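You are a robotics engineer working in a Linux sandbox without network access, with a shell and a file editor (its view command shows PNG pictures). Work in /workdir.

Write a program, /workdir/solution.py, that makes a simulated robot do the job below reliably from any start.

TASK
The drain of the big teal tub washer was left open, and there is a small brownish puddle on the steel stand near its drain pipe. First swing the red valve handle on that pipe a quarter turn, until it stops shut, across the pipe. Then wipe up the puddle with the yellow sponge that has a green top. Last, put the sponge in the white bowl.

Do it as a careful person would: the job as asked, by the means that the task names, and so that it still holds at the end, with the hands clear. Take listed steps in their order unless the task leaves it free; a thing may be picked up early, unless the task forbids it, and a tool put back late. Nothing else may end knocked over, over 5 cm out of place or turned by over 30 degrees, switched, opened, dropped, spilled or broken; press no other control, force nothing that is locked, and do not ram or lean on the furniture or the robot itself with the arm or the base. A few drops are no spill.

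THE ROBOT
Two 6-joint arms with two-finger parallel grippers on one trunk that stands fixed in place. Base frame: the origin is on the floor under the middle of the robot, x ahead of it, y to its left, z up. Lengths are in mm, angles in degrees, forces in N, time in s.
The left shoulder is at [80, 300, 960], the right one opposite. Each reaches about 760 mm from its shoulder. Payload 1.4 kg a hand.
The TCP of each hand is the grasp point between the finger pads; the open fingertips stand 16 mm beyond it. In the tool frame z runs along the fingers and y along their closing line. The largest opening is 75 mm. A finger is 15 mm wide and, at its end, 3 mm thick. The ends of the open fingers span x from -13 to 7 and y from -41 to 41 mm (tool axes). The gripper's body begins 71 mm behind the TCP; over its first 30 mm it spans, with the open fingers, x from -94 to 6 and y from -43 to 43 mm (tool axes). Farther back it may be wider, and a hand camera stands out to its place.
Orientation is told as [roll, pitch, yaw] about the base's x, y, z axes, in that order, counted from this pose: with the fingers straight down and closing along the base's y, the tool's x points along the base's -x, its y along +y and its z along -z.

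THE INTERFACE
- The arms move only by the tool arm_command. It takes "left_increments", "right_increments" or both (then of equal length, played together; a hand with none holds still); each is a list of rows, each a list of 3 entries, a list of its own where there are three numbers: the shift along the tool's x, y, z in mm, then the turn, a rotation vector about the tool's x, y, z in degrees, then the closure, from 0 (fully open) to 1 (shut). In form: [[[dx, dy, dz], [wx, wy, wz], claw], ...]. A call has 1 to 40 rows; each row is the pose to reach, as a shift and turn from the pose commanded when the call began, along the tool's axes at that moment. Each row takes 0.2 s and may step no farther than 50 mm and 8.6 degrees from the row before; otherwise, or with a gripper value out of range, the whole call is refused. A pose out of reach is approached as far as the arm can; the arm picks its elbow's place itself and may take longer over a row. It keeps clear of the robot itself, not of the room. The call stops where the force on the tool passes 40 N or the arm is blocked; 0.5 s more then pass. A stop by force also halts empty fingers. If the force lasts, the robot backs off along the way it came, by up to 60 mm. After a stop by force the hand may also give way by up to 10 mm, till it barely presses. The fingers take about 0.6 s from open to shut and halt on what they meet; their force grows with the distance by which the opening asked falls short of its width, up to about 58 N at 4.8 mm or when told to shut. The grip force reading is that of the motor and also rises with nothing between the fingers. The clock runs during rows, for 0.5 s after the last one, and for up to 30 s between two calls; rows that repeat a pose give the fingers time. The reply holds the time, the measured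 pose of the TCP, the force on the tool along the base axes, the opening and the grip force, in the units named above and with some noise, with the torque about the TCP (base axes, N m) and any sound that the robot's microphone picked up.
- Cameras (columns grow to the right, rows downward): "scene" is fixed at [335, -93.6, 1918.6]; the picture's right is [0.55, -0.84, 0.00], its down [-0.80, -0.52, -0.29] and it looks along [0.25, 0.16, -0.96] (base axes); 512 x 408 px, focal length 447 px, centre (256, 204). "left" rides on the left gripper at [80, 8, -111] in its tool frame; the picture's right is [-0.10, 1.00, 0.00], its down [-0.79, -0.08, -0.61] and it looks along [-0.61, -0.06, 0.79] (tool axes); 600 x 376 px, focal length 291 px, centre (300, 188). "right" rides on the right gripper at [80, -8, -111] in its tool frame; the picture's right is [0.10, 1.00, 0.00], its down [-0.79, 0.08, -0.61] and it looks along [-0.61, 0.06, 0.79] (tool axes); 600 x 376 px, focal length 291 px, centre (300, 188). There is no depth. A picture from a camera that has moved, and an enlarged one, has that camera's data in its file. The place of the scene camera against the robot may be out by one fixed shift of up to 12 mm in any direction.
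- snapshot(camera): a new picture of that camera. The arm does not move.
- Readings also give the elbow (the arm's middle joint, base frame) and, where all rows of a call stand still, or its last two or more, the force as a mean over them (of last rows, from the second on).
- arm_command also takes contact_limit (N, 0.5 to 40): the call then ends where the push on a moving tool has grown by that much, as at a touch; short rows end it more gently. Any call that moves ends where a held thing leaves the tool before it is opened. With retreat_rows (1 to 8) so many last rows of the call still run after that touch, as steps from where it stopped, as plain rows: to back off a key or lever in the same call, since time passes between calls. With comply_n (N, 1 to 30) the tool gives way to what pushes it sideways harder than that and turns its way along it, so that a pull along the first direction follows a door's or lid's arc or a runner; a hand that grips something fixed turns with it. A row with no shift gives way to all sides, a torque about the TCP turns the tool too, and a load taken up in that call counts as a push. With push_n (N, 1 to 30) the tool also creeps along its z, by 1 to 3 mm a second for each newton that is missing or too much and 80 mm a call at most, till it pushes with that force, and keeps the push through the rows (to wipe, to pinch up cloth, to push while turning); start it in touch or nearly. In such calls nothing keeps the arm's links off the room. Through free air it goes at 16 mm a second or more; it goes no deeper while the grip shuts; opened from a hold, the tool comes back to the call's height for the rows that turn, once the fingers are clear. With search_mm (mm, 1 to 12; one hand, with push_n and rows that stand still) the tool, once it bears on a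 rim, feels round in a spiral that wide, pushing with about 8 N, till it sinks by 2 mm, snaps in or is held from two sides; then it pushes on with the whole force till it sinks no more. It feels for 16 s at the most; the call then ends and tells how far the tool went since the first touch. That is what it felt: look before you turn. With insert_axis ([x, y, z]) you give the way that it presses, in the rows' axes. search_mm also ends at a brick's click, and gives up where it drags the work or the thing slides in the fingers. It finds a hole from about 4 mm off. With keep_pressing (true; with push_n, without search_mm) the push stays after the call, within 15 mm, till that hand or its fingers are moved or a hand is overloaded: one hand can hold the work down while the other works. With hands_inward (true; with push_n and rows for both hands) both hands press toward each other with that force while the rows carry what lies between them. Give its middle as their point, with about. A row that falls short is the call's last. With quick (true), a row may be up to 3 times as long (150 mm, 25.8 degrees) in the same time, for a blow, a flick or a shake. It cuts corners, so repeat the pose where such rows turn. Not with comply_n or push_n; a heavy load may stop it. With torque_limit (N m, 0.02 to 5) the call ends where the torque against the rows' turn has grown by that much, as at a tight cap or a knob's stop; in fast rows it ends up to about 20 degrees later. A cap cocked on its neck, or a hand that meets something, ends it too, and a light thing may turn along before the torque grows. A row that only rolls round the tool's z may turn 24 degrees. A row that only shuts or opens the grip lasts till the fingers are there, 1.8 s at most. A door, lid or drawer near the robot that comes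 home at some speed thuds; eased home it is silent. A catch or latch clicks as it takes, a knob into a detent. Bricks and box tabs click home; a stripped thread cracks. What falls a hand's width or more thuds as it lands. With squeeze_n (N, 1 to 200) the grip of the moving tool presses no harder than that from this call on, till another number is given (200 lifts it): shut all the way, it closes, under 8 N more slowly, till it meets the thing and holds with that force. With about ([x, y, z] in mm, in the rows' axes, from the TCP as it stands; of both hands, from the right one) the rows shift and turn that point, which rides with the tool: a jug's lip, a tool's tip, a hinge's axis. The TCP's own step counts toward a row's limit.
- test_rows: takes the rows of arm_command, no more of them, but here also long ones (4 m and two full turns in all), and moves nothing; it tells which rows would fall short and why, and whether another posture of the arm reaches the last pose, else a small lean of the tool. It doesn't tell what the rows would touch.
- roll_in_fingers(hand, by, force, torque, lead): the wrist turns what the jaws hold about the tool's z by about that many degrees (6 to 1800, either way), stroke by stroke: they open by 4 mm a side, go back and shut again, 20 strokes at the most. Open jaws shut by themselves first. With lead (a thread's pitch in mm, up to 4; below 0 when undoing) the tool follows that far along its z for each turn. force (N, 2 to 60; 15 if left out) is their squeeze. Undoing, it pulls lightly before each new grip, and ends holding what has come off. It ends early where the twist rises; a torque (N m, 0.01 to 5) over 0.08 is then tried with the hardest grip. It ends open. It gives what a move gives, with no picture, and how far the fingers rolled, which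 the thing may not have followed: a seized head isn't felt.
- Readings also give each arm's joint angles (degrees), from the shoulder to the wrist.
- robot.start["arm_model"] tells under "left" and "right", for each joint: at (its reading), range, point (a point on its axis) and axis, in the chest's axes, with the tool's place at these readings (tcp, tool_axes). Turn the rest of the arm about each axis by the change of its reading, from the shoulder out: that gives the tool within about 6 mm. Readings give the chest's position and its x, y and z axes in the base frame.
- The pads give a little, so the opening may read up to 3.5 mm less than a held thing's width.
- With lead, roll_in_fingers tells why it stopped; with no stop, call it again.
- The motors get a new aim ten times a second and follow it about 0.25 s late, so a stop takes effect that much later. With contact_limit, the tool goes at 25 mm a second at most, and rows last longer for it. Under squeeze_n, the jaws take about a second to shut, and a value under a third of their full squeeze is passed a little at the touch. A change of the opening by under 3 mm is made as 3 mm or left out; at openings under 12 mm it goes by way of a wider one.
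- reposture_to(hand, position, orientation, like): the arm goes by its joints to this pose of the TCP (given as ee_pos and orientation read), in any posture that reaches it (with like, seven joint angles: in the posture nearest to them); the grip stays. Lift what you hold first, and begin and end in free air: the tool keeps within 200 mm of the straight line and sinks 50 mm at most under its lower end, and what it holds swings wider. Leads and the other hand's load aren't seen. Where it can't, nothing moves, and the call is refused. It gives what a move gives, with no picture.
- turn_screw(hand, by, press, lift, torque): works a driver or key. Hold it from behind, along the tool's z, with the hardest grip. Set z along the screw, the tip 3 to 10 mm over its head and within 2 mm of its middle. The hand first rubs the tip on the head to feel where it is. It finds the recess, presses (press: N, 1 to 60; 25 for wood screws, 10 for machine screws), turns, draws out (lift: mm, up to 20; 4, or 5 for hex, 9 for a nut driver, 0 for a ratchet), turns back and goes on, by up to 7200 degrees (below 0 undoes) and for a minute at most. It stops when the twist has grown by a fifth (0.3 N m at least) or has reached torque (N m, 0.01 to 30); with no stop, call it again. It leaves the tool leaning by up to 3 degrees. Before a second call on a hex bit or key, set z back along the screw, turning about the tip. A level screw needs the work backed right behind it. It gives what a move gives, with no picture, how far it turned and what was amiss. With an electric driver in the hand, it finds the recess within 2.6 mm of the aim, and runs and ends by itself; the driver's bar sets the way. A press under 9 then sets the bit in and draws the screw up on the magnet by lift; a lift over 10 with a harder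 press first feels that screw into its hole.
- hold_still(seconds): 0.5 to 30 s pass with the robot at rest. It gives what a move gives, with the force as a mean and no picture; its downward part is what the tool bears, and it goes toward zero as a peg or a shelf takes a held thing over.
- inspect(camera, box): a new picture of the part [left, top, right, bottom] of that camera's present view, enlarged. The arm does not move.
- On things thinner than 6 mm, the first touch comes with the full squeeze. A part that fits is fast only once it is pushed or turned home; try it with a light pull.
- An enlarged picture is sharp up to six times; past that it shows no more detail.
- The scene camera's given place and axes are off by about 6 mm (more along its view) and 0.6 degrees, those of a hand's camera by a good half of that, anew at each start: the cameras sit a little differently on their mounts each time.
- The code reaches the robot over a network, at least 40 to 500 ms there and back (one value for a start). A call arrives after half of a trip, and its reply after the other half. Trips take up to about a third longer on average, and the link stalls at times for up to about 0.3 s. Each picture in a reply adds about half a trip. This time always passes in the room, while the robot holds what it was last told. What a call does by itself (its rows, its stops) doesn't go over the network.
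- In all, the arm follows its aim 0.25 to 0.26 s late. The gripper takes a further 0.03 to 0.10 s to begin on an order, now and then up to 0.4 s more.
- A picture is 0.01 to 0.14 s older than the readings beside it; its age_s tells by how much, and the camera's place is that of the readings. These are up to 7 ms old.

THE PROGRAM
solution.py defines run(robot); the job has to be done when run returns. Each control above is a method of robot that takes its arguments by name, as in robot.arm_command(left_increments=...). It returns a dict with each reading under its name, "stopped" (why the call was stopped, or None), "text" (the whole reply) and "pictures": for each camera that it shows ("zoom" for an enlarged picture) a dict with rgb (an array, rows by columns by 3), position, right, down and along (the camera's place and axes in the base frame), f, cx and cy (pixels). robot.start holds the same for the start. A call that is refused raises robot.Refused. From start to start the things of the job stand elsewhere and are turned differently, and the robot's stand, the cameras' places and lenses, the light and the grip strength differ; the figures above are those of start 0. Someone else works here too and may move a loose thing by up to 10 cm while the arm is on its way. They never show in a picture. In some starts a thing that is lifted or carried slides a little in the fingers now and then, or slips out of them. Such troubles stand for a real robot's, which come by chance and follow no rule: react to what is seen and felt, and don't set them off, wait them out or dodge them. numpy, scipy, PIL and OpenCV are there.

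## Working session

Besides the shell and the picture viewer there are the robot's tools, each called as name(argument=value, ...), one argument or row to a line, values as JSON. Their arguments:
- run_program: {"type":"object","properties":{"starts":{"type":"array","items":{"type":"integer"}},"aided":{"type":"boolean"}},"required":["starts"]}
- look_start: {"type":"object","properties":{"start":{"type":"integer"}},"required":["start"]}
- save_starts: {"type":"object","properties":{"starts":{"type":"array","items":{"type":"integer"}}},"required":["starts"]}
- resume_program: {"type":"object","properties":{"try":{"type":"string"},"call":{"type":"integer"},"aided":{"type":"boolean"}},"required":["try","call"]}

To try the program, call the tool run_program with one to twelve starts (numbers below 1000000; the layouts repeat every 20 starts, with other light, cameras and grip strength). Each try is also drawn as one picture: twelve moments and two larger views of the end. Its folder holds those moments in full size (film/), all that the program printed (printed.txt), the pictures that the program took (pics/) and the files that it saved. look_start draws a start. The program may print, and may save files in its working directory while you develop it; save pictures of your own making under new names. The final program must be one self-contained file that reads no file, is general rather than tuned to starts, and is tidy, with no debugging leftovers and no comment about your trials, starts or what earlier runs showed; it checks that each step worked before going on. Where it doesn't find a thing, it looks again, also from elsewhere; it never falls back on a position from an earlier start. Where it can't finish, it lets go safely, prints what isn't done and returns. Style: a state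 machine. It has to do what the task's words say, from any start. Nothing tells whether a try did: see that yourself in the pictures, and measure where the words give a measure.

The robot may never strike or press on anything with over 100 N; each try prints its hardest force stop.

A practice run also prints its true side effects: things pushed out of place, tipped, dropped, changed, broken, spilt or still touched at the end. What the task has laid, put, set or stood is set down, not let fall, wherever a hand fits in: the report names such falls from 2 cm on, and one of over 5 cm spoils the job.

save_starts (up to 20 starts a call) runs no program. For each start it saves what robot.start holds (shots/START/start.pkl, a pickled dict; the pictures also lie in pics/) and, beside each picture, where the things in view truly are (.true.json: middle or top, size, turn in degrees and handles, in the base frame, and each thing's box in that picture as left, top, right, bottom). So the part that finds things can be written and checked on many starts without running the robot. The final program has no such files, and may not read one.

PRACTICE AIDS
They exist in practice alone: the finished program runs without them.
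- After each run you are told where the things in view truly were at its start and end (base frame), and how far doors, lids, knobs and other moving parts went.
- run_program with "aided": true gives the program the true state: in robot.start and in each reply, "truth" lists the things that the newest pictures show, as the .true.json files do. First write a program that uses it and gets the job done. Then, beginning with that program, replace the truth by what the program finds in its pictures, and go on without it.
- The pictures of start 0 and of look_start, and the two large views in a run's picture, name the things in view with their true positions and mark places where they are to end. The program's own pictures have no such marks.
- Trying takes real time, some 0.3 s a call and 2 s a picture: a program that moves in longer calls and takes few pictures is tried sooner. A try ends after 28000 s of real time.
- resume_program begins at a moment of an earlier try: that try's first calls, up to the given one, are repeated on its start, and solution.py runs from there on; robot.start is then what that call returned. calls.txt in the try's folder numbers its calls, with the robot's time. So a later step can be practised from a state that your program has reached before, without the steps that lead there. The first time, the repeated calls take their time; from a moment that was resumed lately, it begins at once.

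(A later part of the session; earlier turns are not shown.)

```bash
cd /workdir && ls && wc -l src/*.py && cat dev/b.sh && cat src/1_geom.py src/2_vision.py
```

```text
dev
pics
runs
shots
solution.py
src
src_old1
src_old2
src_old3
src_old4
start0
  205 src/1_geom.py
  305 src/2_vision.py
  216 src/3_find.py
  146 src/4_arm.py
  253 src/5_plan.py
  453 src/6_job.py
 1578 total
#!/bin/bash
cd /workdir; cat src/[1-6]*.py dev/hook.py ${1:+dev/$1.py} > solution.py; python -c "import ast;ast.parse(open('solution.py').read())"
"""Shut the washer's drain valve, wipe up the puddle and put the sponge in the bowl.

A state machine (Job) works through the steps. It keeps one estimate (Belief) of where the things
are and of how far the cameras and joints are off, refines it with every picture, and plans each
move against a model of the arm and of the furniture round the valve. Units: mm, degrees, N.
"""
import collections
import copy
import enum

import cv2
import numpy as np
from scipy.spatial.transform import Rotation

UP = np.array([0.0, 0.0, 1.0])


class Trouble(Exception):
    """A step cannot be carried on."""


# ---------------------------------------------------------------- geometry

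def turn(axis, degrees):
    """Rotation matrices about the x, y or z axis (0, 1, 2)."""
    angle = np.radians(np.asarray(degrees, float))
    i, j = (axis + 1) % 3, (axis + 2) % 3
    matrix = np.zeros(angle.shape + (3, 3))
    matrix[..., axis, axis] = 1
    matrix[..., i, i] = matrix[..., j, j] = np.cos(angle)
    matrix[..., j, i] = np.sin(angle)
    matrix[..., i, j] = -np.sin(angle)
    return matrix


def from_rotvec(degrees):
    return Rotation.from_rotvec(degrees, degrees=True).as_matrix()


def to_rotvec(matrix):
    return Rotation.from_matrix(matrix).as_rotvec(degrees=True)


def attitude(heading, tilt, roll=0.0):
    """Tool axes with the fingers tilted from straight down toward the heading, then rolled."""
    return turn(2, heading) @ turn(1, 180 - np.asarray(tilt, float)) @ turn(2, roll)


def way(heading):
    """Level unit vectors with these headings."""
    return turn(2, heading)[..., 0]


def bearing(vector):
    return np.degrees(np.arctan2(vector[..., 1], vector[..., 0]))


def wrap(degrees, period=360):
    return (degrees + period / 2) % period - period / 2


def length(vectors):
    return np.linalg.norm(vectors, axis=-1)


def grid(*values):
    """All combinations of the values, as one flat array for each."""
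    return [axis.ravel() for axis in np.meshgrid(*[np.asarray(v, float) for v in values], indexing="ij")]


OUTWARD = way(np.concatenate([quarter + np.linspace(0, 90, 4) for quarter in (0, 90, 180, 270)]))


def slab(x0, x1, half_width, z0, z1, radius):
    """Lower and upper corner points, facing OUTWARD, of a slab whose upright edges are rounded."""
    centres = np.repeat([[x1 - radius, half_width - radius, 0], [x0 + radius, half_width - radius, 0],
                         [x0 + radius, radius - half_width, 0], [x1 - radius, radius - half_width, 0]], 4, 0)
    ring = centres + radius * OUTWARD
    return np.vstack([ring + z0 * UP, ring + z1 * UP])


def polyline(corners, spacing):
    """Evenly spaced points along a line through the corners."""
    corners = np.asarray(corners, float)
    run = np.r_[0, np.cumsum(length(np.diff(corners[:, :3], axis=0)))]
    marks = np.linspace(0, run[-1], int(np.ceil(run[-1] / spacing)) + 1)
    return np.stack([np.interp(marks, run, column) for column in corners.T], -1)


# ---------------------------------------------------------------- the arms

SIDES = {"left": 1, "right": -1}
JOINT_RANGE = np.array([[-145, 145], [-85, 115], [14, 172], [-86, 86], [-86, 86], [-114, 114]], float)
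SHOULDER_OFFSET, UPPER_ARM, FOREARM, FOREARM_OFFSET, WRIST_LINK = 20.0, 264.0, 245.0, 60.0, 74.0
WRIST_TO_TCP = np.array([44.0, 0.0, 166.5])
TUCKED = np.array([-30.0, 125.0, 40.0, 0.0, 0.0])
LOOKOUT = np.array([0.0, 85.0, 75.0, 0.0, 0.0])
SWIVEL, SHOULDER = np.eye(6)[:2]
WIDEST = 75.0
# A finger's end as its own camera sees it; y counts outward from the pad.
FINGER_OUTLINE = np.array([[7, 13, -20], [7, 5, -8], [7, 3.3, 0], [7, 2, 10], [7, 0, 11], [-10, 0, 11],
                           [-19.5, 0, 0], [-32, 0, -20]])


def arm_root(side):
    return np.array([60.0, 300.0 * SIDES[side], 960.0])


def radius_of(points, side):
    """Level distance from an arm's root."""
    return length((points - arm_root(side))[..., :2])


def chain(side, q):
    """Elbow, wrist, TCP and tool axes for joint angles q."""
    q = np.asarray(q, float)
    axes = turn(2, q[..., 0])
    shoulder = arm_root(side) + axes[..., 0] * SHOULDER_OFFSET
    axes = axes @ turn(1, q[..., 1])
    elbow = shoulder + axes[..., 2] * UPPER_ARM
    axes = axes @ turn(1, q[..., 2])
    wrist = elbow + axes @ [-FOREARM_OFFSET, 0, FOREARM]
    axes = axes @ turn(1, q[..., 3])
    hand = wrist + axes[..., 2] * WRIST_LINK
    axes = axes @ turn(0, q[..., 4]) @ turn(2, q[..., 5])
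    return elbow, wrist, hand + axes @ WRIST_TO_TCP, axes


def forward(side, q):
    return chain(side, q)[2:]


def inverse(side, tcp, axes):
    """Joint angles for tool poses, and the reach to spare (below 0: the pose cannot be taken)."""
    hand = tcp - axes @ WRIST_TO_TCP - arm_root(side)
    swing = bearing(hand)
    local = turn(2, -swing) @ axes
    pitch = np.arctan2(local[..., 0, 2], local[..., 2, 2]) % (2 * np.pi)
    out = length(hand[..., :2]) - SHOULDER_OFFSET - WRIST_LINK * np.sin(pitch)
    up = hand[..., 2] - WRIST_LINK * np.cos(pitch)
    span, forearm = np.hypot(out, up), np.hypot(FOREARM, FOREARM_OFFSET)
    bend = np.arccos(np.clip((span ** 2 - UPPER_ARM ** 2 - forearm ** 2) / (2 * UPPER_ARM * forearm), -1, 1))
    shoulder = np.arctan2(out, up) - np.arctan2(forearm * np.sin(bend), UPPER_ARM + forearm * np.cos(bend))
    elbow = bend + np.arctan2(FOREARM_OFFSET, FOREARM)
    angles = [shoulder, elbow, pitch - shoulder - elbow, -np.arcsin(np.clip(local[..., 1, 2], -1, 1)),
              np.arctan2(local[..., 1, 0], local[..., 1, 1])]
    q = np.stack([swing] + [np.degrees(angle) for angle in angles], -1)
    to_limit = np.minimum(q - JOINT_RANGE[:, 0], JOINT_RANGE[:, 1] - q).min(-1)
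    return q, np.minimum(UPPER_ARM + forearm - span, 3 * to_limit)


def shifted(side, q, shift):
    """Joint angles that hold the tool so much to one side, tipped as little as the arm's reach allows."""
    tcp, axes = forward(side, q)
    tips = turn(2, q[0]) @ turn(1, sorted(np.arange(-20, 20.1, 0.5), key=abs)) @ turn(2, -q[0])
    moved, spare = inverse(side, tcp + shift, tips @ axes)
    return moved[np.minimum(spare, 4).argmax()]


def finger_edges(opening, sign):
    """The straight outer, straight inner and slanted edges of one finger in the tool frame."""
    outer = np.array([[7, 2.5, 16], [7, 5, 0], [7, 12, -15], [7, 25, -35], [7, 26, -55]], float)
    inner = np.array([[7, 0, 16], [7, 0, -55]], float)
    slanted = np.array([[-5, 0, 16], [-21, 0, 0], [-43, 0, -24], [-65, 0, -40], [-92, 0, -46]], float)
    return [(edge + [0, opening / 2, 0]) * [1, sign, 1] for edge in (outer, inner, slanted)]


def hand_spheres(opening):
    """Spheres (x, y, z, radius) that cover the hand, in the tool frame."""
    points = []
    for sign in (1, -1):
        outer, _, slanted = finger_edges(opening, sign)
        back = [[7, sign * (opening / 2 + 26), -45], [-92, sign * (opening / 2 + 26), -50]]
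        points += [polyline(outer, 9), polyline(slanted, 14), polyline(back, 25)]
    points += [polyline([[7, -43, z], [7, 43, z], [-92, 43, z], [-92, -43, z], [7, -43, z]], 18) for z in (-52, -76)]
    points = np.vstack(points)
    bulk = [[-44, 0, -95, 30], [-44, 0, -125, 30], [-80, 0, -90, 20], [-44, 0, -165, 48], [84, 0, -117, 17]]
    return np.vstack([np.c_[points, np.zeros(len(points))], bulk, polyline([[-10, 0, -118, 7], [70, 0, -118, 7]], 14)])


def arm_spheres(side, q, opening, extra=None):
    """Centres (base frame) and radii of spheres that cover the hand, its load and the forearm."""
    elbow, wrist, tcp, axes = chain(side, q)
    spheres = hand_spheres(opening) if extra is None else np.vstack([hand_spheres(opening), extra])
    hand = tcp[..., None, :] + spheres[:, :3] @ np.swapaxes(axes, -1, -2)
    forearm = wrist[..., None, :] + (elbow - wrist)[..., None, :] * np.linspace(0, 1, 6)[:, None]
    return np.concatenate([hand, forearm], -2), np.r_[spheres[:, 3], np.full(6, 45.0)]


# ---------------------------------------------------------------- shapes of the things

# Heights count from the stand's top.
SPONGE, LAYERS = np.array([94.0, 64.0, 32.0]), ("green", "yellow")
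HANDLE_HEIGHT, HANDLE_TAIL, HANDLE_REACH, HANDLE_HALF = 62.0, 7.5, 44.5, 5.7
SHUT = -90.0
PIPE_HEIGHT, PIPE_RADIUS, PIPE_LENGTH = 32.0, 10.0, 185.0
BOWL_RIM, BOWL_FLOOR, BOWL_HEIGHT = 70.0, 37.0, 56.0
RIM = (BOWL_RIM + 1.5) * way(np.arange(0, 360, 3.0))
SHAPES = {
    "red": slab(-HANDLE_TAIL, HANDLE_REACH, HANDLE_HALF, HANDLE_HEIGHT - 5.4, HANDLE_HEIGHT + 5.4, 3),
    "green": slab(-47, 47, 32, 26, 30.5, 8.5),
    "yellow": slab(-47, 47, 32, 0.5, 26, 8.5),
}


# ---------------------------------------------------------------- pictures

NORMALS = way(np.arange(0, 360, 15))[:, :2]


class Camera:
    """A pinhole camera. The columns of axes are the picture's right, its down and the view."""

    def __init__(self, position, axes, focal, centre):
        self.position, self.axes, self.focal, self.centre = position, axes, focal, centre

    def depth(self, points):
        return (points - self.position) @ self.axes[:, 2]

    def project(self, points):
        local = (points - self.position) @ self.axes
        return self.centre + self.focal * local[..., :2] / np.maximum(local[..., 2:], 5.0)

    def at_height(self, pixels, z):
        """Where the rays through these pixels meet a level plane; far away if they do not."""
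        flat = (np.asarray(pixels, float) - self.centre) / self.focal
        rays = flat @ self.axes[:, :2].T + self.axes[:, 2]
        return self.position + rays * ((z - self.position[2]) / np.minimum(rays[..., 2:], -1e-3))


class View:
    """One colour-balanced picture, with the camera data that came with it."""

    def __init__(self, picture, source, gain=None):
        self.source = source
        self.camera = Camera(np.array(picture["position"], float),
                             np.array([picture[k] for k in ("right", "down", "along")], float).T,
                             picture["f"], np.array([picture["cx"], picture["cy"]]) - 0.5)
        rgb = cv2.GaussianBlur(picture["rgb"].astype(np.float32), (0, 0), 0.6)
        if gain is None:
            # The gripper at the foot of a hand's picture is grey, as is most of the scene.
            cast = np.log((rgb if source == "scene" else rgb[-30:, 200:420]) + 3).reshape(-1, 3)
            gain = np.exp(np.median(cast - cast.mean(1, keepdims=True), 0)).astype(np.float32)
        self.gain, self.rgb = gain, rgb / gain
        self.hidden = np.zeros(rgb.shape[:2], np.uint8)
        self.hidden[[0, -1]] = self.hidden[:, [0, -1]] = 1
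        self.q = self.opening = None

    def hide(self, pixels, margin):
        """Mark the convex hull of these pixels as covered by the robot."""
        hull = cv2.convexHull(np.clip(pixels, -5000, 5000).astype(np.int32))
        cv2.fillConvexPoly(self.hidden, hull, 1)
        cv2.polylines(self.hidden, [hull], True, 1, int(2 * margin) + 1)

    def sample(self, image, pixels, outside=0):
        pixels = np.asarray(pixels, np.float32)
        rows = pixels.reshape(-1, pixels.shape[-2], 2)
        values = cv2.remap(image, rows, None, cv2.INTER_LINEAR, borderValue=(outside,) * 3)
        return values.reshape(pixels.shape[:-1] + image.shape[2:])

    def sees(self, pixels):
        return self.sample(self.hidden.astype(np.float32), pixels, 1) < 0.01

    def colour(self, name):
        """Which pixels surely have this colour, and how strongly each pixel has it."""
        r, g, b = cv2.split(self.rgb)
        warm, pale = np.log((r + 4) / (g + 4)), np.log((g + 4) / (b + 4))
        if name == "red":
            return (warm > 0.4) & (pale < 0.45 * warm) & (r > 45), r - g - np.maximum(g - b, 0)
        if name == "green":
            return (warm < -0.22) & (pale > 0.14) & (pale > -0.42 * warm) & (g > 25), g - r
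        if name == "yellow":
            return (abs(warm - 0.08) < 0.2) & (pale > 0.4) & (g > 35), np.minimum(r, g) - b
        return (warm > 0.45 * pale) & (warm < 1.7 * pale) & (pale > 0.11) & (r > 25), r - b

    def patches(self, name, smallest):
        """Outlines (in pixels) of the patches of one colour, traced where it has half its strength."""
        sure, strength = self.colour(name)
        count, labels, stats, _ = cv2.connectedComponentsWithStats(sure.astype(np.uint8))
        outlines, fine = [], 4
        for i in range(1, count):
            left, top, width, height, area = stats[i]
            if area < smallest:
                continue
            corner = np.maximum([left - 4, top - 4], 0)
            window = np.s_[corner[1]:top + height + 4, corner[0]:left + width + 4]
            core = labels[window] == i
            near = cv2.dilate(core.astype(np.uint8), np.ones((5, 5), np.uint8))
            level = np.median(strength[window][core]) / 2
            inside = cv2.resize(strength[window] * near, None, fx=fine, fy=fine) > level
            contours, _ = cv2.findContours(inside.astype(np.uint8), cv2.RETR_EXTERNAL, cv2.CHAIN_APPROX_NONE)
            if contours:
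                outline = max(contours, key=cv2.contourArea)[:, 0]
                outlines.append((outline + 0.5) / fine - 0.5 + corner)
        return outlines

    def edge_evidence(self, lines, blur=0.8, strong=0.03):
        """How well lines of pixels (..., n, 2) lie on edges, 0 to 1 for each point, and which points show."""
        grey = cv2.GaussianBlur(np.log(self.rgb.mean(2) + 10), (0, 0), blur)
        slope = self.sample(np.dstack(np.gradient(grey)[::-1]), lines)
        along = np.gradient(lines, axis=-2)
        along /= length(along)[..., None] + 1e-9
        across = abs(slope[..., 0] * along[..., 1] - slope[..., 1] * along[..., 0])
        lengthwise = abs((slope * along).sum(-1))
        return np.maximum(across - lengthwise, 0) / (across + strong), self.sees(lines)


def area_of(outline):
    return cv2.contourArea(np.float32(outline[:, :2]))


def extents(pixels):
    """How far a set of pixels reaches along each of NORMALS."""
    return (pixels @ NORMALS.T).max(0)


class Belief:
    """The places of the things together with the errors of cameras and joints (iterated Kalman filter)."""

    PRIORS = {
        "scene": ([0] * 6, [7, 7, 9, 0.5, 0.5, 0.5]),
        "left": ([0, 0.5, 0, 0, 0, 0], [0.7, 0.6, 0.8, 1, 0.8, 4]),
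        "right": ([0, 0.5, 0, 0, 0, 0], [0.7, 0.6, 0.8, 1, 0.8, 4]),
        "left mount": ([0] * 6, [3.5, 3, 3.5, 0.35, 0.35, 0.35]),
        "right mount": ([0] * 6, [3.5, 3, 3.5, 0.35, 0.35, 0.35]),
        "top": ([862], [7]),
        "valve": ([0, 0, 0], [50, 50, 20]),
        "sponge": ([0, 0, 0], [50, 50, 20]),
        "puddle": ([0, 0], [50, 50]),
        "bowl": ([0, 0], [50, 50]),
    }
    # The larger part of the joints' errors turns the hand but hardly shifts it: it comes in these patterns.
    JOINT_PATTERNS = np.array([[0, 2.35, -3.85, 5, 0, 0], [1.2, 0, 0, 0, 2.2, 0]])
    JOINT_PLAY = np.array([0.12, 0.12, 0.15, 0.22, 0.22, 0.35])

    def __init__(self):
        ends = np.cumsum([len(mean) for mean, _ in self.PRIORS.values()])
        self.part = {name: slice(end - len(self.PRIORS[name][0]), end) for name, end in zip(self.PRIORS, ends)}
        self.x, self.cov = np.zeros(ends[-1]), np.zeros((ends[-1], ends[-1]))
        for name in self.PRIORS:
            self.restart(name)
        self.shapes = dict(SHAPES)
        self.restart_sponge(None, 0)

    def __getitem__(self, name):
        return self.x[self.part[name]]

    @property
    def top(self):
        return self["top"][0]

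    def place(self, name, height=0.0):
        return np.r_[self[name][:2], self.top + height]

    def loosen(self, name, spread):
        part = self.part[name]
        self.cov[part, part] += np.diag(np.square(spread))

    def restart(self, name, rough=None):
        """Forget what was known of one part and begin again, from a rough value if there is one."""
        part, (mean, spread) = self.part[name], self.PRIORS[name]
        self.cov[part], self.cov[:, part] = 0, 0
        self.x[part] = mean if rough is None else rough
        self.loosen(name, spread)
        if name in SIDES:
            self.cov[part, part] += self.JOINT_PATTERNS.T @ self.JOINT_PATTERNS

    def restart_sponge(self, rough, roll):
        """Begin again with the sponge, rolled about its length: 0 is green side up, 90 either way is on its edge."""
        self.restart("sponge", rough)
        self.sponge_roll = turn(0, roll)
        long, wide, high = self.sponge_size = abs(self.sponge_roll @ SPONGE)
        self.sponge_edge = polyline(slab(-long / 2, long / 2, wide / 2, 0, 0, 8.5)[np.r_[:16, 0]], 14)
        for colour in LAYERS:
            self.shapes[colour] = (SHAPES[colour] - SPONGE[2] / 2 * UP) @ self.sponge_roll.T + high / 2 * UP

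    def camera(self, view, x=None, in_tool_frame=False):
        """The camera of a view, with the estimated errors taken out."""
        x = self.x if x is None else x
        given = view.camera
        if view.source == "scene":
            error = x[self.part["scene"]]
            return Camera(given.position + error[:3], from_rotvec(error[3:]) @ given.axes, given.focal, given.centre)
        error = x[self.part[view.source + " mount"]]
        tcp, axes = forward(view.source, view.q)
        position = (given.position - tcp) @ axes + error[:3]
        facing = from_rotvec(error[3:]) @ axes.T @ given.axes
        if not in_tool_frame:
            tcp, axes = forward(view.source, view.q + x[self.part[view.source]])
            position, facing = tcp + axes @ position, axes @ facing
        return Camera(position, facing, given.focal, given.centre)

    def corners(self, colour, x=None):
        """Corner points, in the base frame, of the part that has this colour."""
        x = self.x if x is None else x
        state = x[self.part[{"red": "valve", "brown": "puddle"}.get(colour, "sponge")]]
        yaw = state[2] if len(state) > 2 else 0.0
        return self.shapes[colour] @ turn(2, yaw).T + np.r_[state[:2], x[self.part["top"]]]

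    def expected(self, view, colour, x=None):
        return self.camera(view, x).project(self.corners(colour, x))

    def plain_sides(self, view, colour):
        """Along which of NORMALS a layer of the sponge ends in a face that is neither hidden nor seen at a glance."""
        camera, corners, pixels = self.camera(view), self.corners(colour), self.expected(view, colour)
        sight = camera.position - corners
        sight /= length(sight)[:, None]
        sight = sight @ turn(2, self["sponge"][2]) @ self.sponge_roll
        facing = (sight * np.tile(OUTWARD, (2, 1))).sum(1) > 0.25
        facing |= sight[:, 2] > 0.4 if colour == "green" else sight[:, 2] < -0.4
        if not facing.any():
            return np.zeros(len(NORMALS), bool)
        return extents(pixels) - extents(pixels[facing]) < 1.5 * camera.focal / camera.depth(corners).mean()

    def match(self, view, colour, outline):
        """Misfit between a seen outline and the part's shape, as a function of the state."""
        reach = outline @ NORMALS.T
        seen = reach.max(0)
        near_robot = cv2.dilate(view.hidden, np.ones((5, 5), np.uint8)).astype(np.float32)
        cut_off = view.sample(near_robot, outline, 1) > 0
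        usable = ~((reach > seen - 0.5) & cut_off[:, None]).any(0)
        if colour in LAYERS:
            usable &= self.plain_sides(view, colour)
        noise, bloat = (1.5, 0.5) if view.source != "scene" else (1.0, 0.7)
        common = 1 - 1 / np.sqrt(1 + usable.sum() * (bloat / noise) ** 2)

        def misfit(x):
            off = (extents(self.expected(view, colour, x)) - seen)[usable]
            return (off - common * off.mean()) / noise
        return misfit if usable.sum() >= 4 else None

    def absorb(self, misfits, tolerance=1.5):
        """Take measurements in, unless they do not fit; tells whether they did."""
        def residual(x):
            return np.concatenate([misfit(x) for misfit in misfits])
        x, prior = self.x.copy(), np.linalg.inv(self.cov)
        for _ in range(10):
            now = residual(x)
            slope = np.array([residual(x + step) - now for step in 0.02 * np.eye(len(x))]).T / 0.02
            weight = 1 / np.sqrt(1 + now ** 2)
            information = prior + slope.T @ (weight[:, None] * slope)
            step = np.linalg.solve(information, prior @ (self.x - x) - slope.T @ (weight * now))
            x += step
            if abs(step).max() < 0.05:
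                break
        surprise = (x - self.x) @ prior @ (x - self.x)
        self.last = (np.abs(residual(x)).mean(), surprise)  # DEV
        if np.abs(residual(x)).mean() > tolerance or surprise > 45:
            return False
        self.x, self.cov = x, np.linalg.inv(information)
        return True

    def nearest_patch(self, view, colour):
        """The outline nearest to the part's expected one, of those that the doubt in the estimate allows."""
        if self.camera(view).depth(self.corners(colour)).min() < 30:
            return None
        expected = self.expected(view, colour)
        doubts = [(self.expected(view, colour, self.x + step) - expected).mean(0) for step in np.linalg.cholesky(self.cov).T]
        within = 30 + 3 * np.linalg.norm(doubts)
        size = area_of(cv2.convexHull(np.float32(expected))[:, 0])
        outlines = view.patches(colour, max(12, size * (0.04 if colour == "yellow" else 0.12)))
        gaps = [length(outline.mean(0) - expected.mean(0)) for outline in outlines]
        found = [(gap, i) for i, gap in enumerate(gaps)
                 if gap < within + 0.6 * np.sqrt(size) and area_of(outlines[i]) < 2.2 * size]
        return outlines[min(found)[1]] if found else None

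    def observe(self, view, *colours):
        """Refine the estimate with one thing in a view; tells whether it is there as expected."""
        outlines = {colour: self.nearest_patch(view, colour) for colour in colours}
        misfits = [self.match(view, colour, outline) for colour, outline in outlines.items() if outline is not None]
        misfits = [misfit for misfit in misfits if misfit]
        return (len(misfits) > 1 and self.absorb(misfits)) or any(self.absorb([misfit]) for misfit in misfits)

    def fit_sponge(self, view, rough, roll):
        """Fit the sponge afresh with this roll; tells by what share its drawn layers and the seen colours agree."""
        self.restart_sponge(rough, roll)
        self.observe(view, *LAYERS)
        drawn, seen = np.zeros((2,) + view.hidden.shape, np.uint8)
        eye = self.camera(view).position
        for label, colour in enumerate(sorted(LAYERS, key=lambda name: -length(self.corners(name).mean(0) - eye)), 1):
            cv2.fillConvexPoly(drawn, cv2.convexHull(np.int32(self.expected(view, colour).round())), label)
            seen[view.colour(colour)[0]] = label
        counted = (drawn + seen > 0) & (cv2.dilate(drawn, np.ones((81, 81), np.uint8)) > 0) & (view.hidden == 0)
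        return (drawn == seen)[counted].sum() / max(counted.sum(), 1)

    def observe_bowl(self, view, centre):
        """Take in the middle of the bowl's rim as it was found in a view."""
        pixel = self.camera(view).project(centre)
        noise = 1.5 * view.camera.focal / view.camera.depth(centre)

        def misfit(x):
            middle = np.r_[x[self.part["bowl"]], x[self.part["top"]] + BOWL_HEIGHT]
            return (self.camera(view, x).project(middle) - pixel) / noise
        self.restart("bowl", centre[:2])
        return self.absorb([misfit])

    def fit_fingers(self, views):
        """Find how a hand's camera sits from where the open fingers show in its pictures."""
        view, misfits = views[0], []
        shifts = np.stack(grid(np.arange(-14, 14.1, 0.5), np.arange(-14, 14.1, 0.5)), -1)
        for sign in (1, -1):
            edge = (polyline(FINGER_OUTLINE, 1.5) + [0, view.opening / 2, 0]) * [1, sign, 1]
            pixels = self.camera(view, in_tool_frame=True).project(edge)
            score = sum(other.edge_evidence(pixels + shifts[:, None], 0.5, 0.25)[0].mean(1) for other in views)
            middle = edge[edge[:, 2] > -5].mean(0)
            seen = self.camera(view, in_tool_frame=True).project(middle) + shifts[score.argmax()]
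            misfits.append(lambda x, middle=middle, seen=seen: self.camera(view, x, True).project(middle) - seen)
        return self.absorb(misfits)
```

```bash
cd /workdir && cat src/3_find.py
```

```text
# ---------------------------------------------------------------- finding the things

def within_reach(points):
    return np.min([radius_of(points, side) for side in SIDES], 0) < 860


def footprint(outline):
    """Middle, length, width and heading of the smallest rectangle round points on a level plane."""
    middle, (a, b), angle = cv2.minAreaRect(np.float32(outline[:, :2]))
    return np.array(middle), max(a, b), min(a, b), angle if a >= b else angle + 90


def spot_valve(belief, view):
    """Pivot, handle heading and pipe heading of a red bar that sits on a pipe, or None."""
    camera, best, best_score = belief.camera(view), None, 0.2
    swings = np.arange(0, 360, 1.0)
    run = np.linspace(-150, -25, 40)
    for outline in view.patches("red", 20):
        flat = camera.at_height(outline, belief.top + HANDLE_HEIGHT)
        middle, long, wide, heading = footprint(flat)
        if not (40 < long < 80 and wide < 30 and within_reach(flat.mean(0))):
            continue
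        for handle in (heading, heading + 180):
            pivot = middle - way(handle)[:2] * (HANDLE_REACH - HANDLE_TAIL) / 2
            pipes = swings[abs(wrap(swings - handle - 45)) < 65]
            score = np.zeros(len(pipes))
            for sign in (1, -1):
                flank = np.c_[run, 0 * run + sign * PIPE_RADIUS, 0 * run]
                lines = flank @ np.swapaxes(turn(2, pipes), 1, 2) + np.r_[pivot, belief.top + PIPE_HEIGHT]
                evidence, shown = view.edge_evidence(camera.project(lines))
                score += (evidence * shown).mean(1) / 2
            # Beyond the valve the pipe ends in the washer's dark plinth.
            pipe = pipes[score.argmax()]
            probes = np.array([[[x, y, z] for y in range(-90, 31, 10)] for x, z in ((75, 60), (-60, 0))], float)
            pixels = camera.project(probes @ turn(2, pipe).T + np.r_[pivot, belief.top])
            plinth, steel = np.median(view.sample(view.rgb.mean(2), pixels), 1)
            if score.max() > best_score and plinth < 0.85 * steel:
                best, best_score = (pivot, handle, pipe), score.max()
    return best


def spot_sponges(belief, room, view):
    """Middles and headings of the green or yellow patches on the stand that may be the sponge, the largest first."""
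    camera, found = belief.camera(view), []
    for outline in view.patches("green", 60) + view.patches("yellow", 60):
        flat = camera.at_height(outline, belief.top + SPONGE[2])
        middle, long, wide, heading = footprint(flat)
        fits = abs(long - SPONGE[0]) < 35 and wide > 18 and area_of(flat) > 0.6 * long * wide
        if fits and room.on_stand(flat.mean(0)):
            found.append((area_of(flat), *middle, heading))
    return [np.array(entry[1:]) for entry in sorted(found, reverse=True)]


def shows_load(belief, view, load):
    """Whether a hand's picture shows the sides and the foot of the held sponge where the grasp has them."""
    expected = belief.camera(view, in_tool_frame=True).project(load[:, :3])
    for outline in view.patches("yellow", 1500):
        (left, foot), right = outline.min(0) - expected.min(0), outline[:, 0].max() - expected[:, 0].max()
        # The foot, at the picture's top, may run on into its mirror image in the steel.
        if max(abs(left), abs(right), foot) < 38:
            return True
    return False


def spot_spills(belief, room, view, smallest):
    """Outlines (base frame) of the brownish patches on the stand near the pipe, the largest first."""
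    camera, found = belief.camera(view), []
    for outline in view.patches("brown", 6):
        flat = camera.at_height(outline, belief.top)
        x, y, _ = room.local(flat.mean(0))
        near_pipe = room.on_stand(flat.mean(0)) and 25 < abs(y) and np.hypot(x, y) < 330
        if near_pipe and smallest < area_of(flat) < 15000 and view.sees(outline).mean() > 0.5:
            found.append(flat)
    return sorted(found, key=area_of, reverse=True)


def square(middle, half, step):
    """A level grid of places round a middle."""
    x, y = grid(*[np.arange(-half, half + 0.1, step)] * 2)
    return middle + np.c_[x, y, 0 * x]


def rim_scores(camera, view, centres, width, least_shown):
    """How clearly and evenly the bowl's rim, a dark line of about this width, shows round each centre."""
    step = max(1.2, width * camera.focal / length(centres.mean(0) - camera.position))
    grey = cv2.GaussianBlur(np.log(view.rgb[..., 0] + 10), (0, 0), 0.4 * step)
    scores = []
    for part in np.array_split(centres, 1 + len(centres) // 4000):
        pixels, arcs = camera.project(part[:, None] + RIM), (len(part), -1, 5)
        along = np.roll(pixels, -1, 1) - np.roll(pixels, 1, 1)
        across = along[..., ::-1] * [step, -step] / (length(along)[..., None] + 1e-9)
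        before, on, behind = [view.sample(grey, pixels + k * across).reshape(arcs) for k in (-1, 0, 1)]
        contrast = np.maximum(((before + behind) / 2 - on).mean(2), 0) + 0.2 * abs((before - behind).mean(2))
        evidence = contrast / (contrast + 0.015 + np.minimum(before.std(2), behind.std(2)))
        shown = view.sees(pixels).reshape(arcs).all(2)
        weights = shown / np.maximum(shown.sum(1, keepdims=True), 1)
        mean = (weights * evidence).sum(1)
        spread = np.sqrt((weights * (evidence - mean[:, None]) ** 2).sum(1))
        scores.append((mean - spread) * np.minimum(1, shown.mean(1) / least_shown))
    return np.concatenate(scores)


def bowl_candidates(belief, room, view, count=3):
    """The places on the stand that look most like the bowl."""
    centres = square(room.world([100, 250, BOWL_HEIGHT]), 520, 4.0)
    centres = centres[room.on_stand(centres, 25) & within_reach(centres)]
    scores = rim_scores(belief.camera(view), view, centres, 5, 0.7)
    for _ in range(count):
        best = centres[scores.argmax()]
        yield best
        scores[length(centres - best) < 60] = -1


def spot_bowl(belief, view, around, least_shown):
    """Middle of the rim of a white bowl close to a place, or None; about this share of the rim has to show."""
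    camera = belief.camera(view)
    for half, step, width in ((30, 3.0, 5), (10, 0.8, 2.5)):
        centres = square(around, half, step)
        scores = rim_scores(camera, view, centres, width, least_shown)
        around = centres[scores.argmax()]
    pixels = camera.project(around + 0.85 * RIM - 8 * UP)
    shown = view.sees(pixels)
    if not shown.any():
        return None
    wall = np.percentile(view.sample(view.rgb, pixels)[shown], 75, axis=0)
    is_white = np.ptp(wall) < 0.25 * wall.max() and wall.mean() > 0.6 * np.median(view.rgb[view.hidden == 0])
    spot_bowl.last = (round(float(scores.max()), 2), wall, np.median(view.rgb[view.hidden == 0]), round(shown.mean(), 2))  # DEV
    return around if scores.max() > 0.36 and is_white else None


# ---------------------------------------------------------------- what the arms must keep clear of

def box_distance(points, low, high):
    off = np.abs(points - (np.add(low, high) / 2)) - np.subtract(high, low) / 2
    return length(np.maximum(off, 0)) + np.minimum(off.max(-1), 0)


def drum_distance(points, centre, radius, height):
    side, above = length(points[..., :2] - centre[:2]) - radius, points[..., 2] - height
    return np.hypot(np.maximum(side, 0), np.maximum(above, 0)) + np.minimum(np.maximum(side, above), 0)


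def rod_distance(points, start, end, radius):
    line = np.subtract(end, start, dtype=float)
    share = np.clip((points - start) @ line / (line @ line), 0, 1)
    return length(points - start - share[..., None] * line) - radius


class Room:
    """The work place in its own frame: origin on the stand under the valve, x along the pipe to the tub."""

    FRONT, BACK = -160.0, 410.0
    STAND = ([FRONT, -700, -40], [BACK, 1300, 0])
    # Keep-out zones: the washer's plinth, the cabinet and its handle, the tablets, the pump, the beakers.
    ZONES = [([52, -292, 0], [BACK, 50, 62]), ([168, 322, 0], [BACK, 528, 290]), ([128, 345, 90], [170, 378, 225]),
             ([150, 213, 0], [BACK, 247, 15]), ([150, 590, 0], [BACK, 1000, 340]), ([-106, 644, 0], [-34, 846, 100])]
    TUB = (np.array([217.0, -120.0]), 155.0, 320.0)

    def __init__(self, belief, heading):
        self.belief, self.heading = belief, heading
        self.bowl_stands = self.sponge_lies = False

    @property
    def handle_angle(self):
        """0 with the valve handle along the pipe, SHUT with it across."""
        return wrap(self.belief["valve"][2] - self.heading)

    def local(self, points):
        return (points - self.belief.place("valve")) @ turn(2, self.heading)

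    def world(self, points):
        return np.asarray(points, float) @ turn(2, self.heading).T + self.belief.place("valve")

    def on_stand(self, points, margin=0.0):
        """Whether these places lie over the free part of the stand's top."""
        flat = self.local(points) * [1, 1, 0]
        free = (flat[..., 0] > self.FRONT + margin) & (flat[..., 0] < self.BACK - margin)
        for low, high in self.ZONES:
            free &= box_distance(flat + UP, low, high) > margin
        return free

    def distances(self, points, skip=()):
        """Distance from each point to the nearest obstacle; skip may name stand, handle, sponge and the bowl's inside."""
        local = self.local(points)
        found = [box_distance(local, *zone) for zone in self.ZONES] + [drum_distance(local, *self.TUB)]
        bend = [-PIPE_LENGTH, 0, PIPE_HEIGHT]
        found += [rod_distance(local, bend, end, PIPE_RADIUS) for end in ([50, 0, PIPE_HEIGHT], [-PIPE_LENGTH, 0, -200])]
        found.append(rod_distance(local, [0, 0, PIPE_HEIGHT], [0, 0, HANDLE_HEIGHT - 12], 10))
        if "stand" not in skip:
            found.append(box_distance(local, *self.STAND))
        if "handle" not in skip:
            tip = HANDLE_REACH * way(self.handle_angle)
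            found.append(rod_distance(local, HANDLE_HEIGHT * UP, tip + HANDLE_HEIGHT * UP, 7))
        if self.bowl_stands:
            found.append(bowl_distance(points - self.belief.place("bowl"), hollow="inside" in skip))
        if self.sponge_lies and "sponge" not in skip:
            size = self.belief.sponge_size
            from_middle = (points - self.belief.place("sponge", size[2] / 2)) @ turn(2, self.belief["sponge"][2])
            found.append(box_distance(from_middle, -size / 2, size / 2))
        return np.min(found, 0)

    def gaps(self, side, q, opening, load=None, skip=()):
        """Clearance of each sphere of the arm."""
        centres, radii = arm_spheres(side, q, opening, load)
        return self.distances(centres, skip) - radii


def bowl_distance(points, hollow):
    """Distance to a bowl that stands at the origin."""
    if not hollow:
        return drum_distance(points, np.zeros(2), np.interp(points[..., 2], [0, BOWL_HEIGHT], [50, BOWL_RIM + 1]), BOWL_HEIGHT)
    section = np.stack([length(points[..., :2]), 0 * points[..., 0], points[..., 2]], -1)
    wall = [[0, 0, 3], [BOWL_FLOOR, 0, 4], [56, 0, 24], [BOWL_RIM - 1, 0, BOWL_HEIGHT - 2]]
    return np.min([rod_distance(section, a, b, 2.5) for a, b in zip(wall, wall[1:])], 0)
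```

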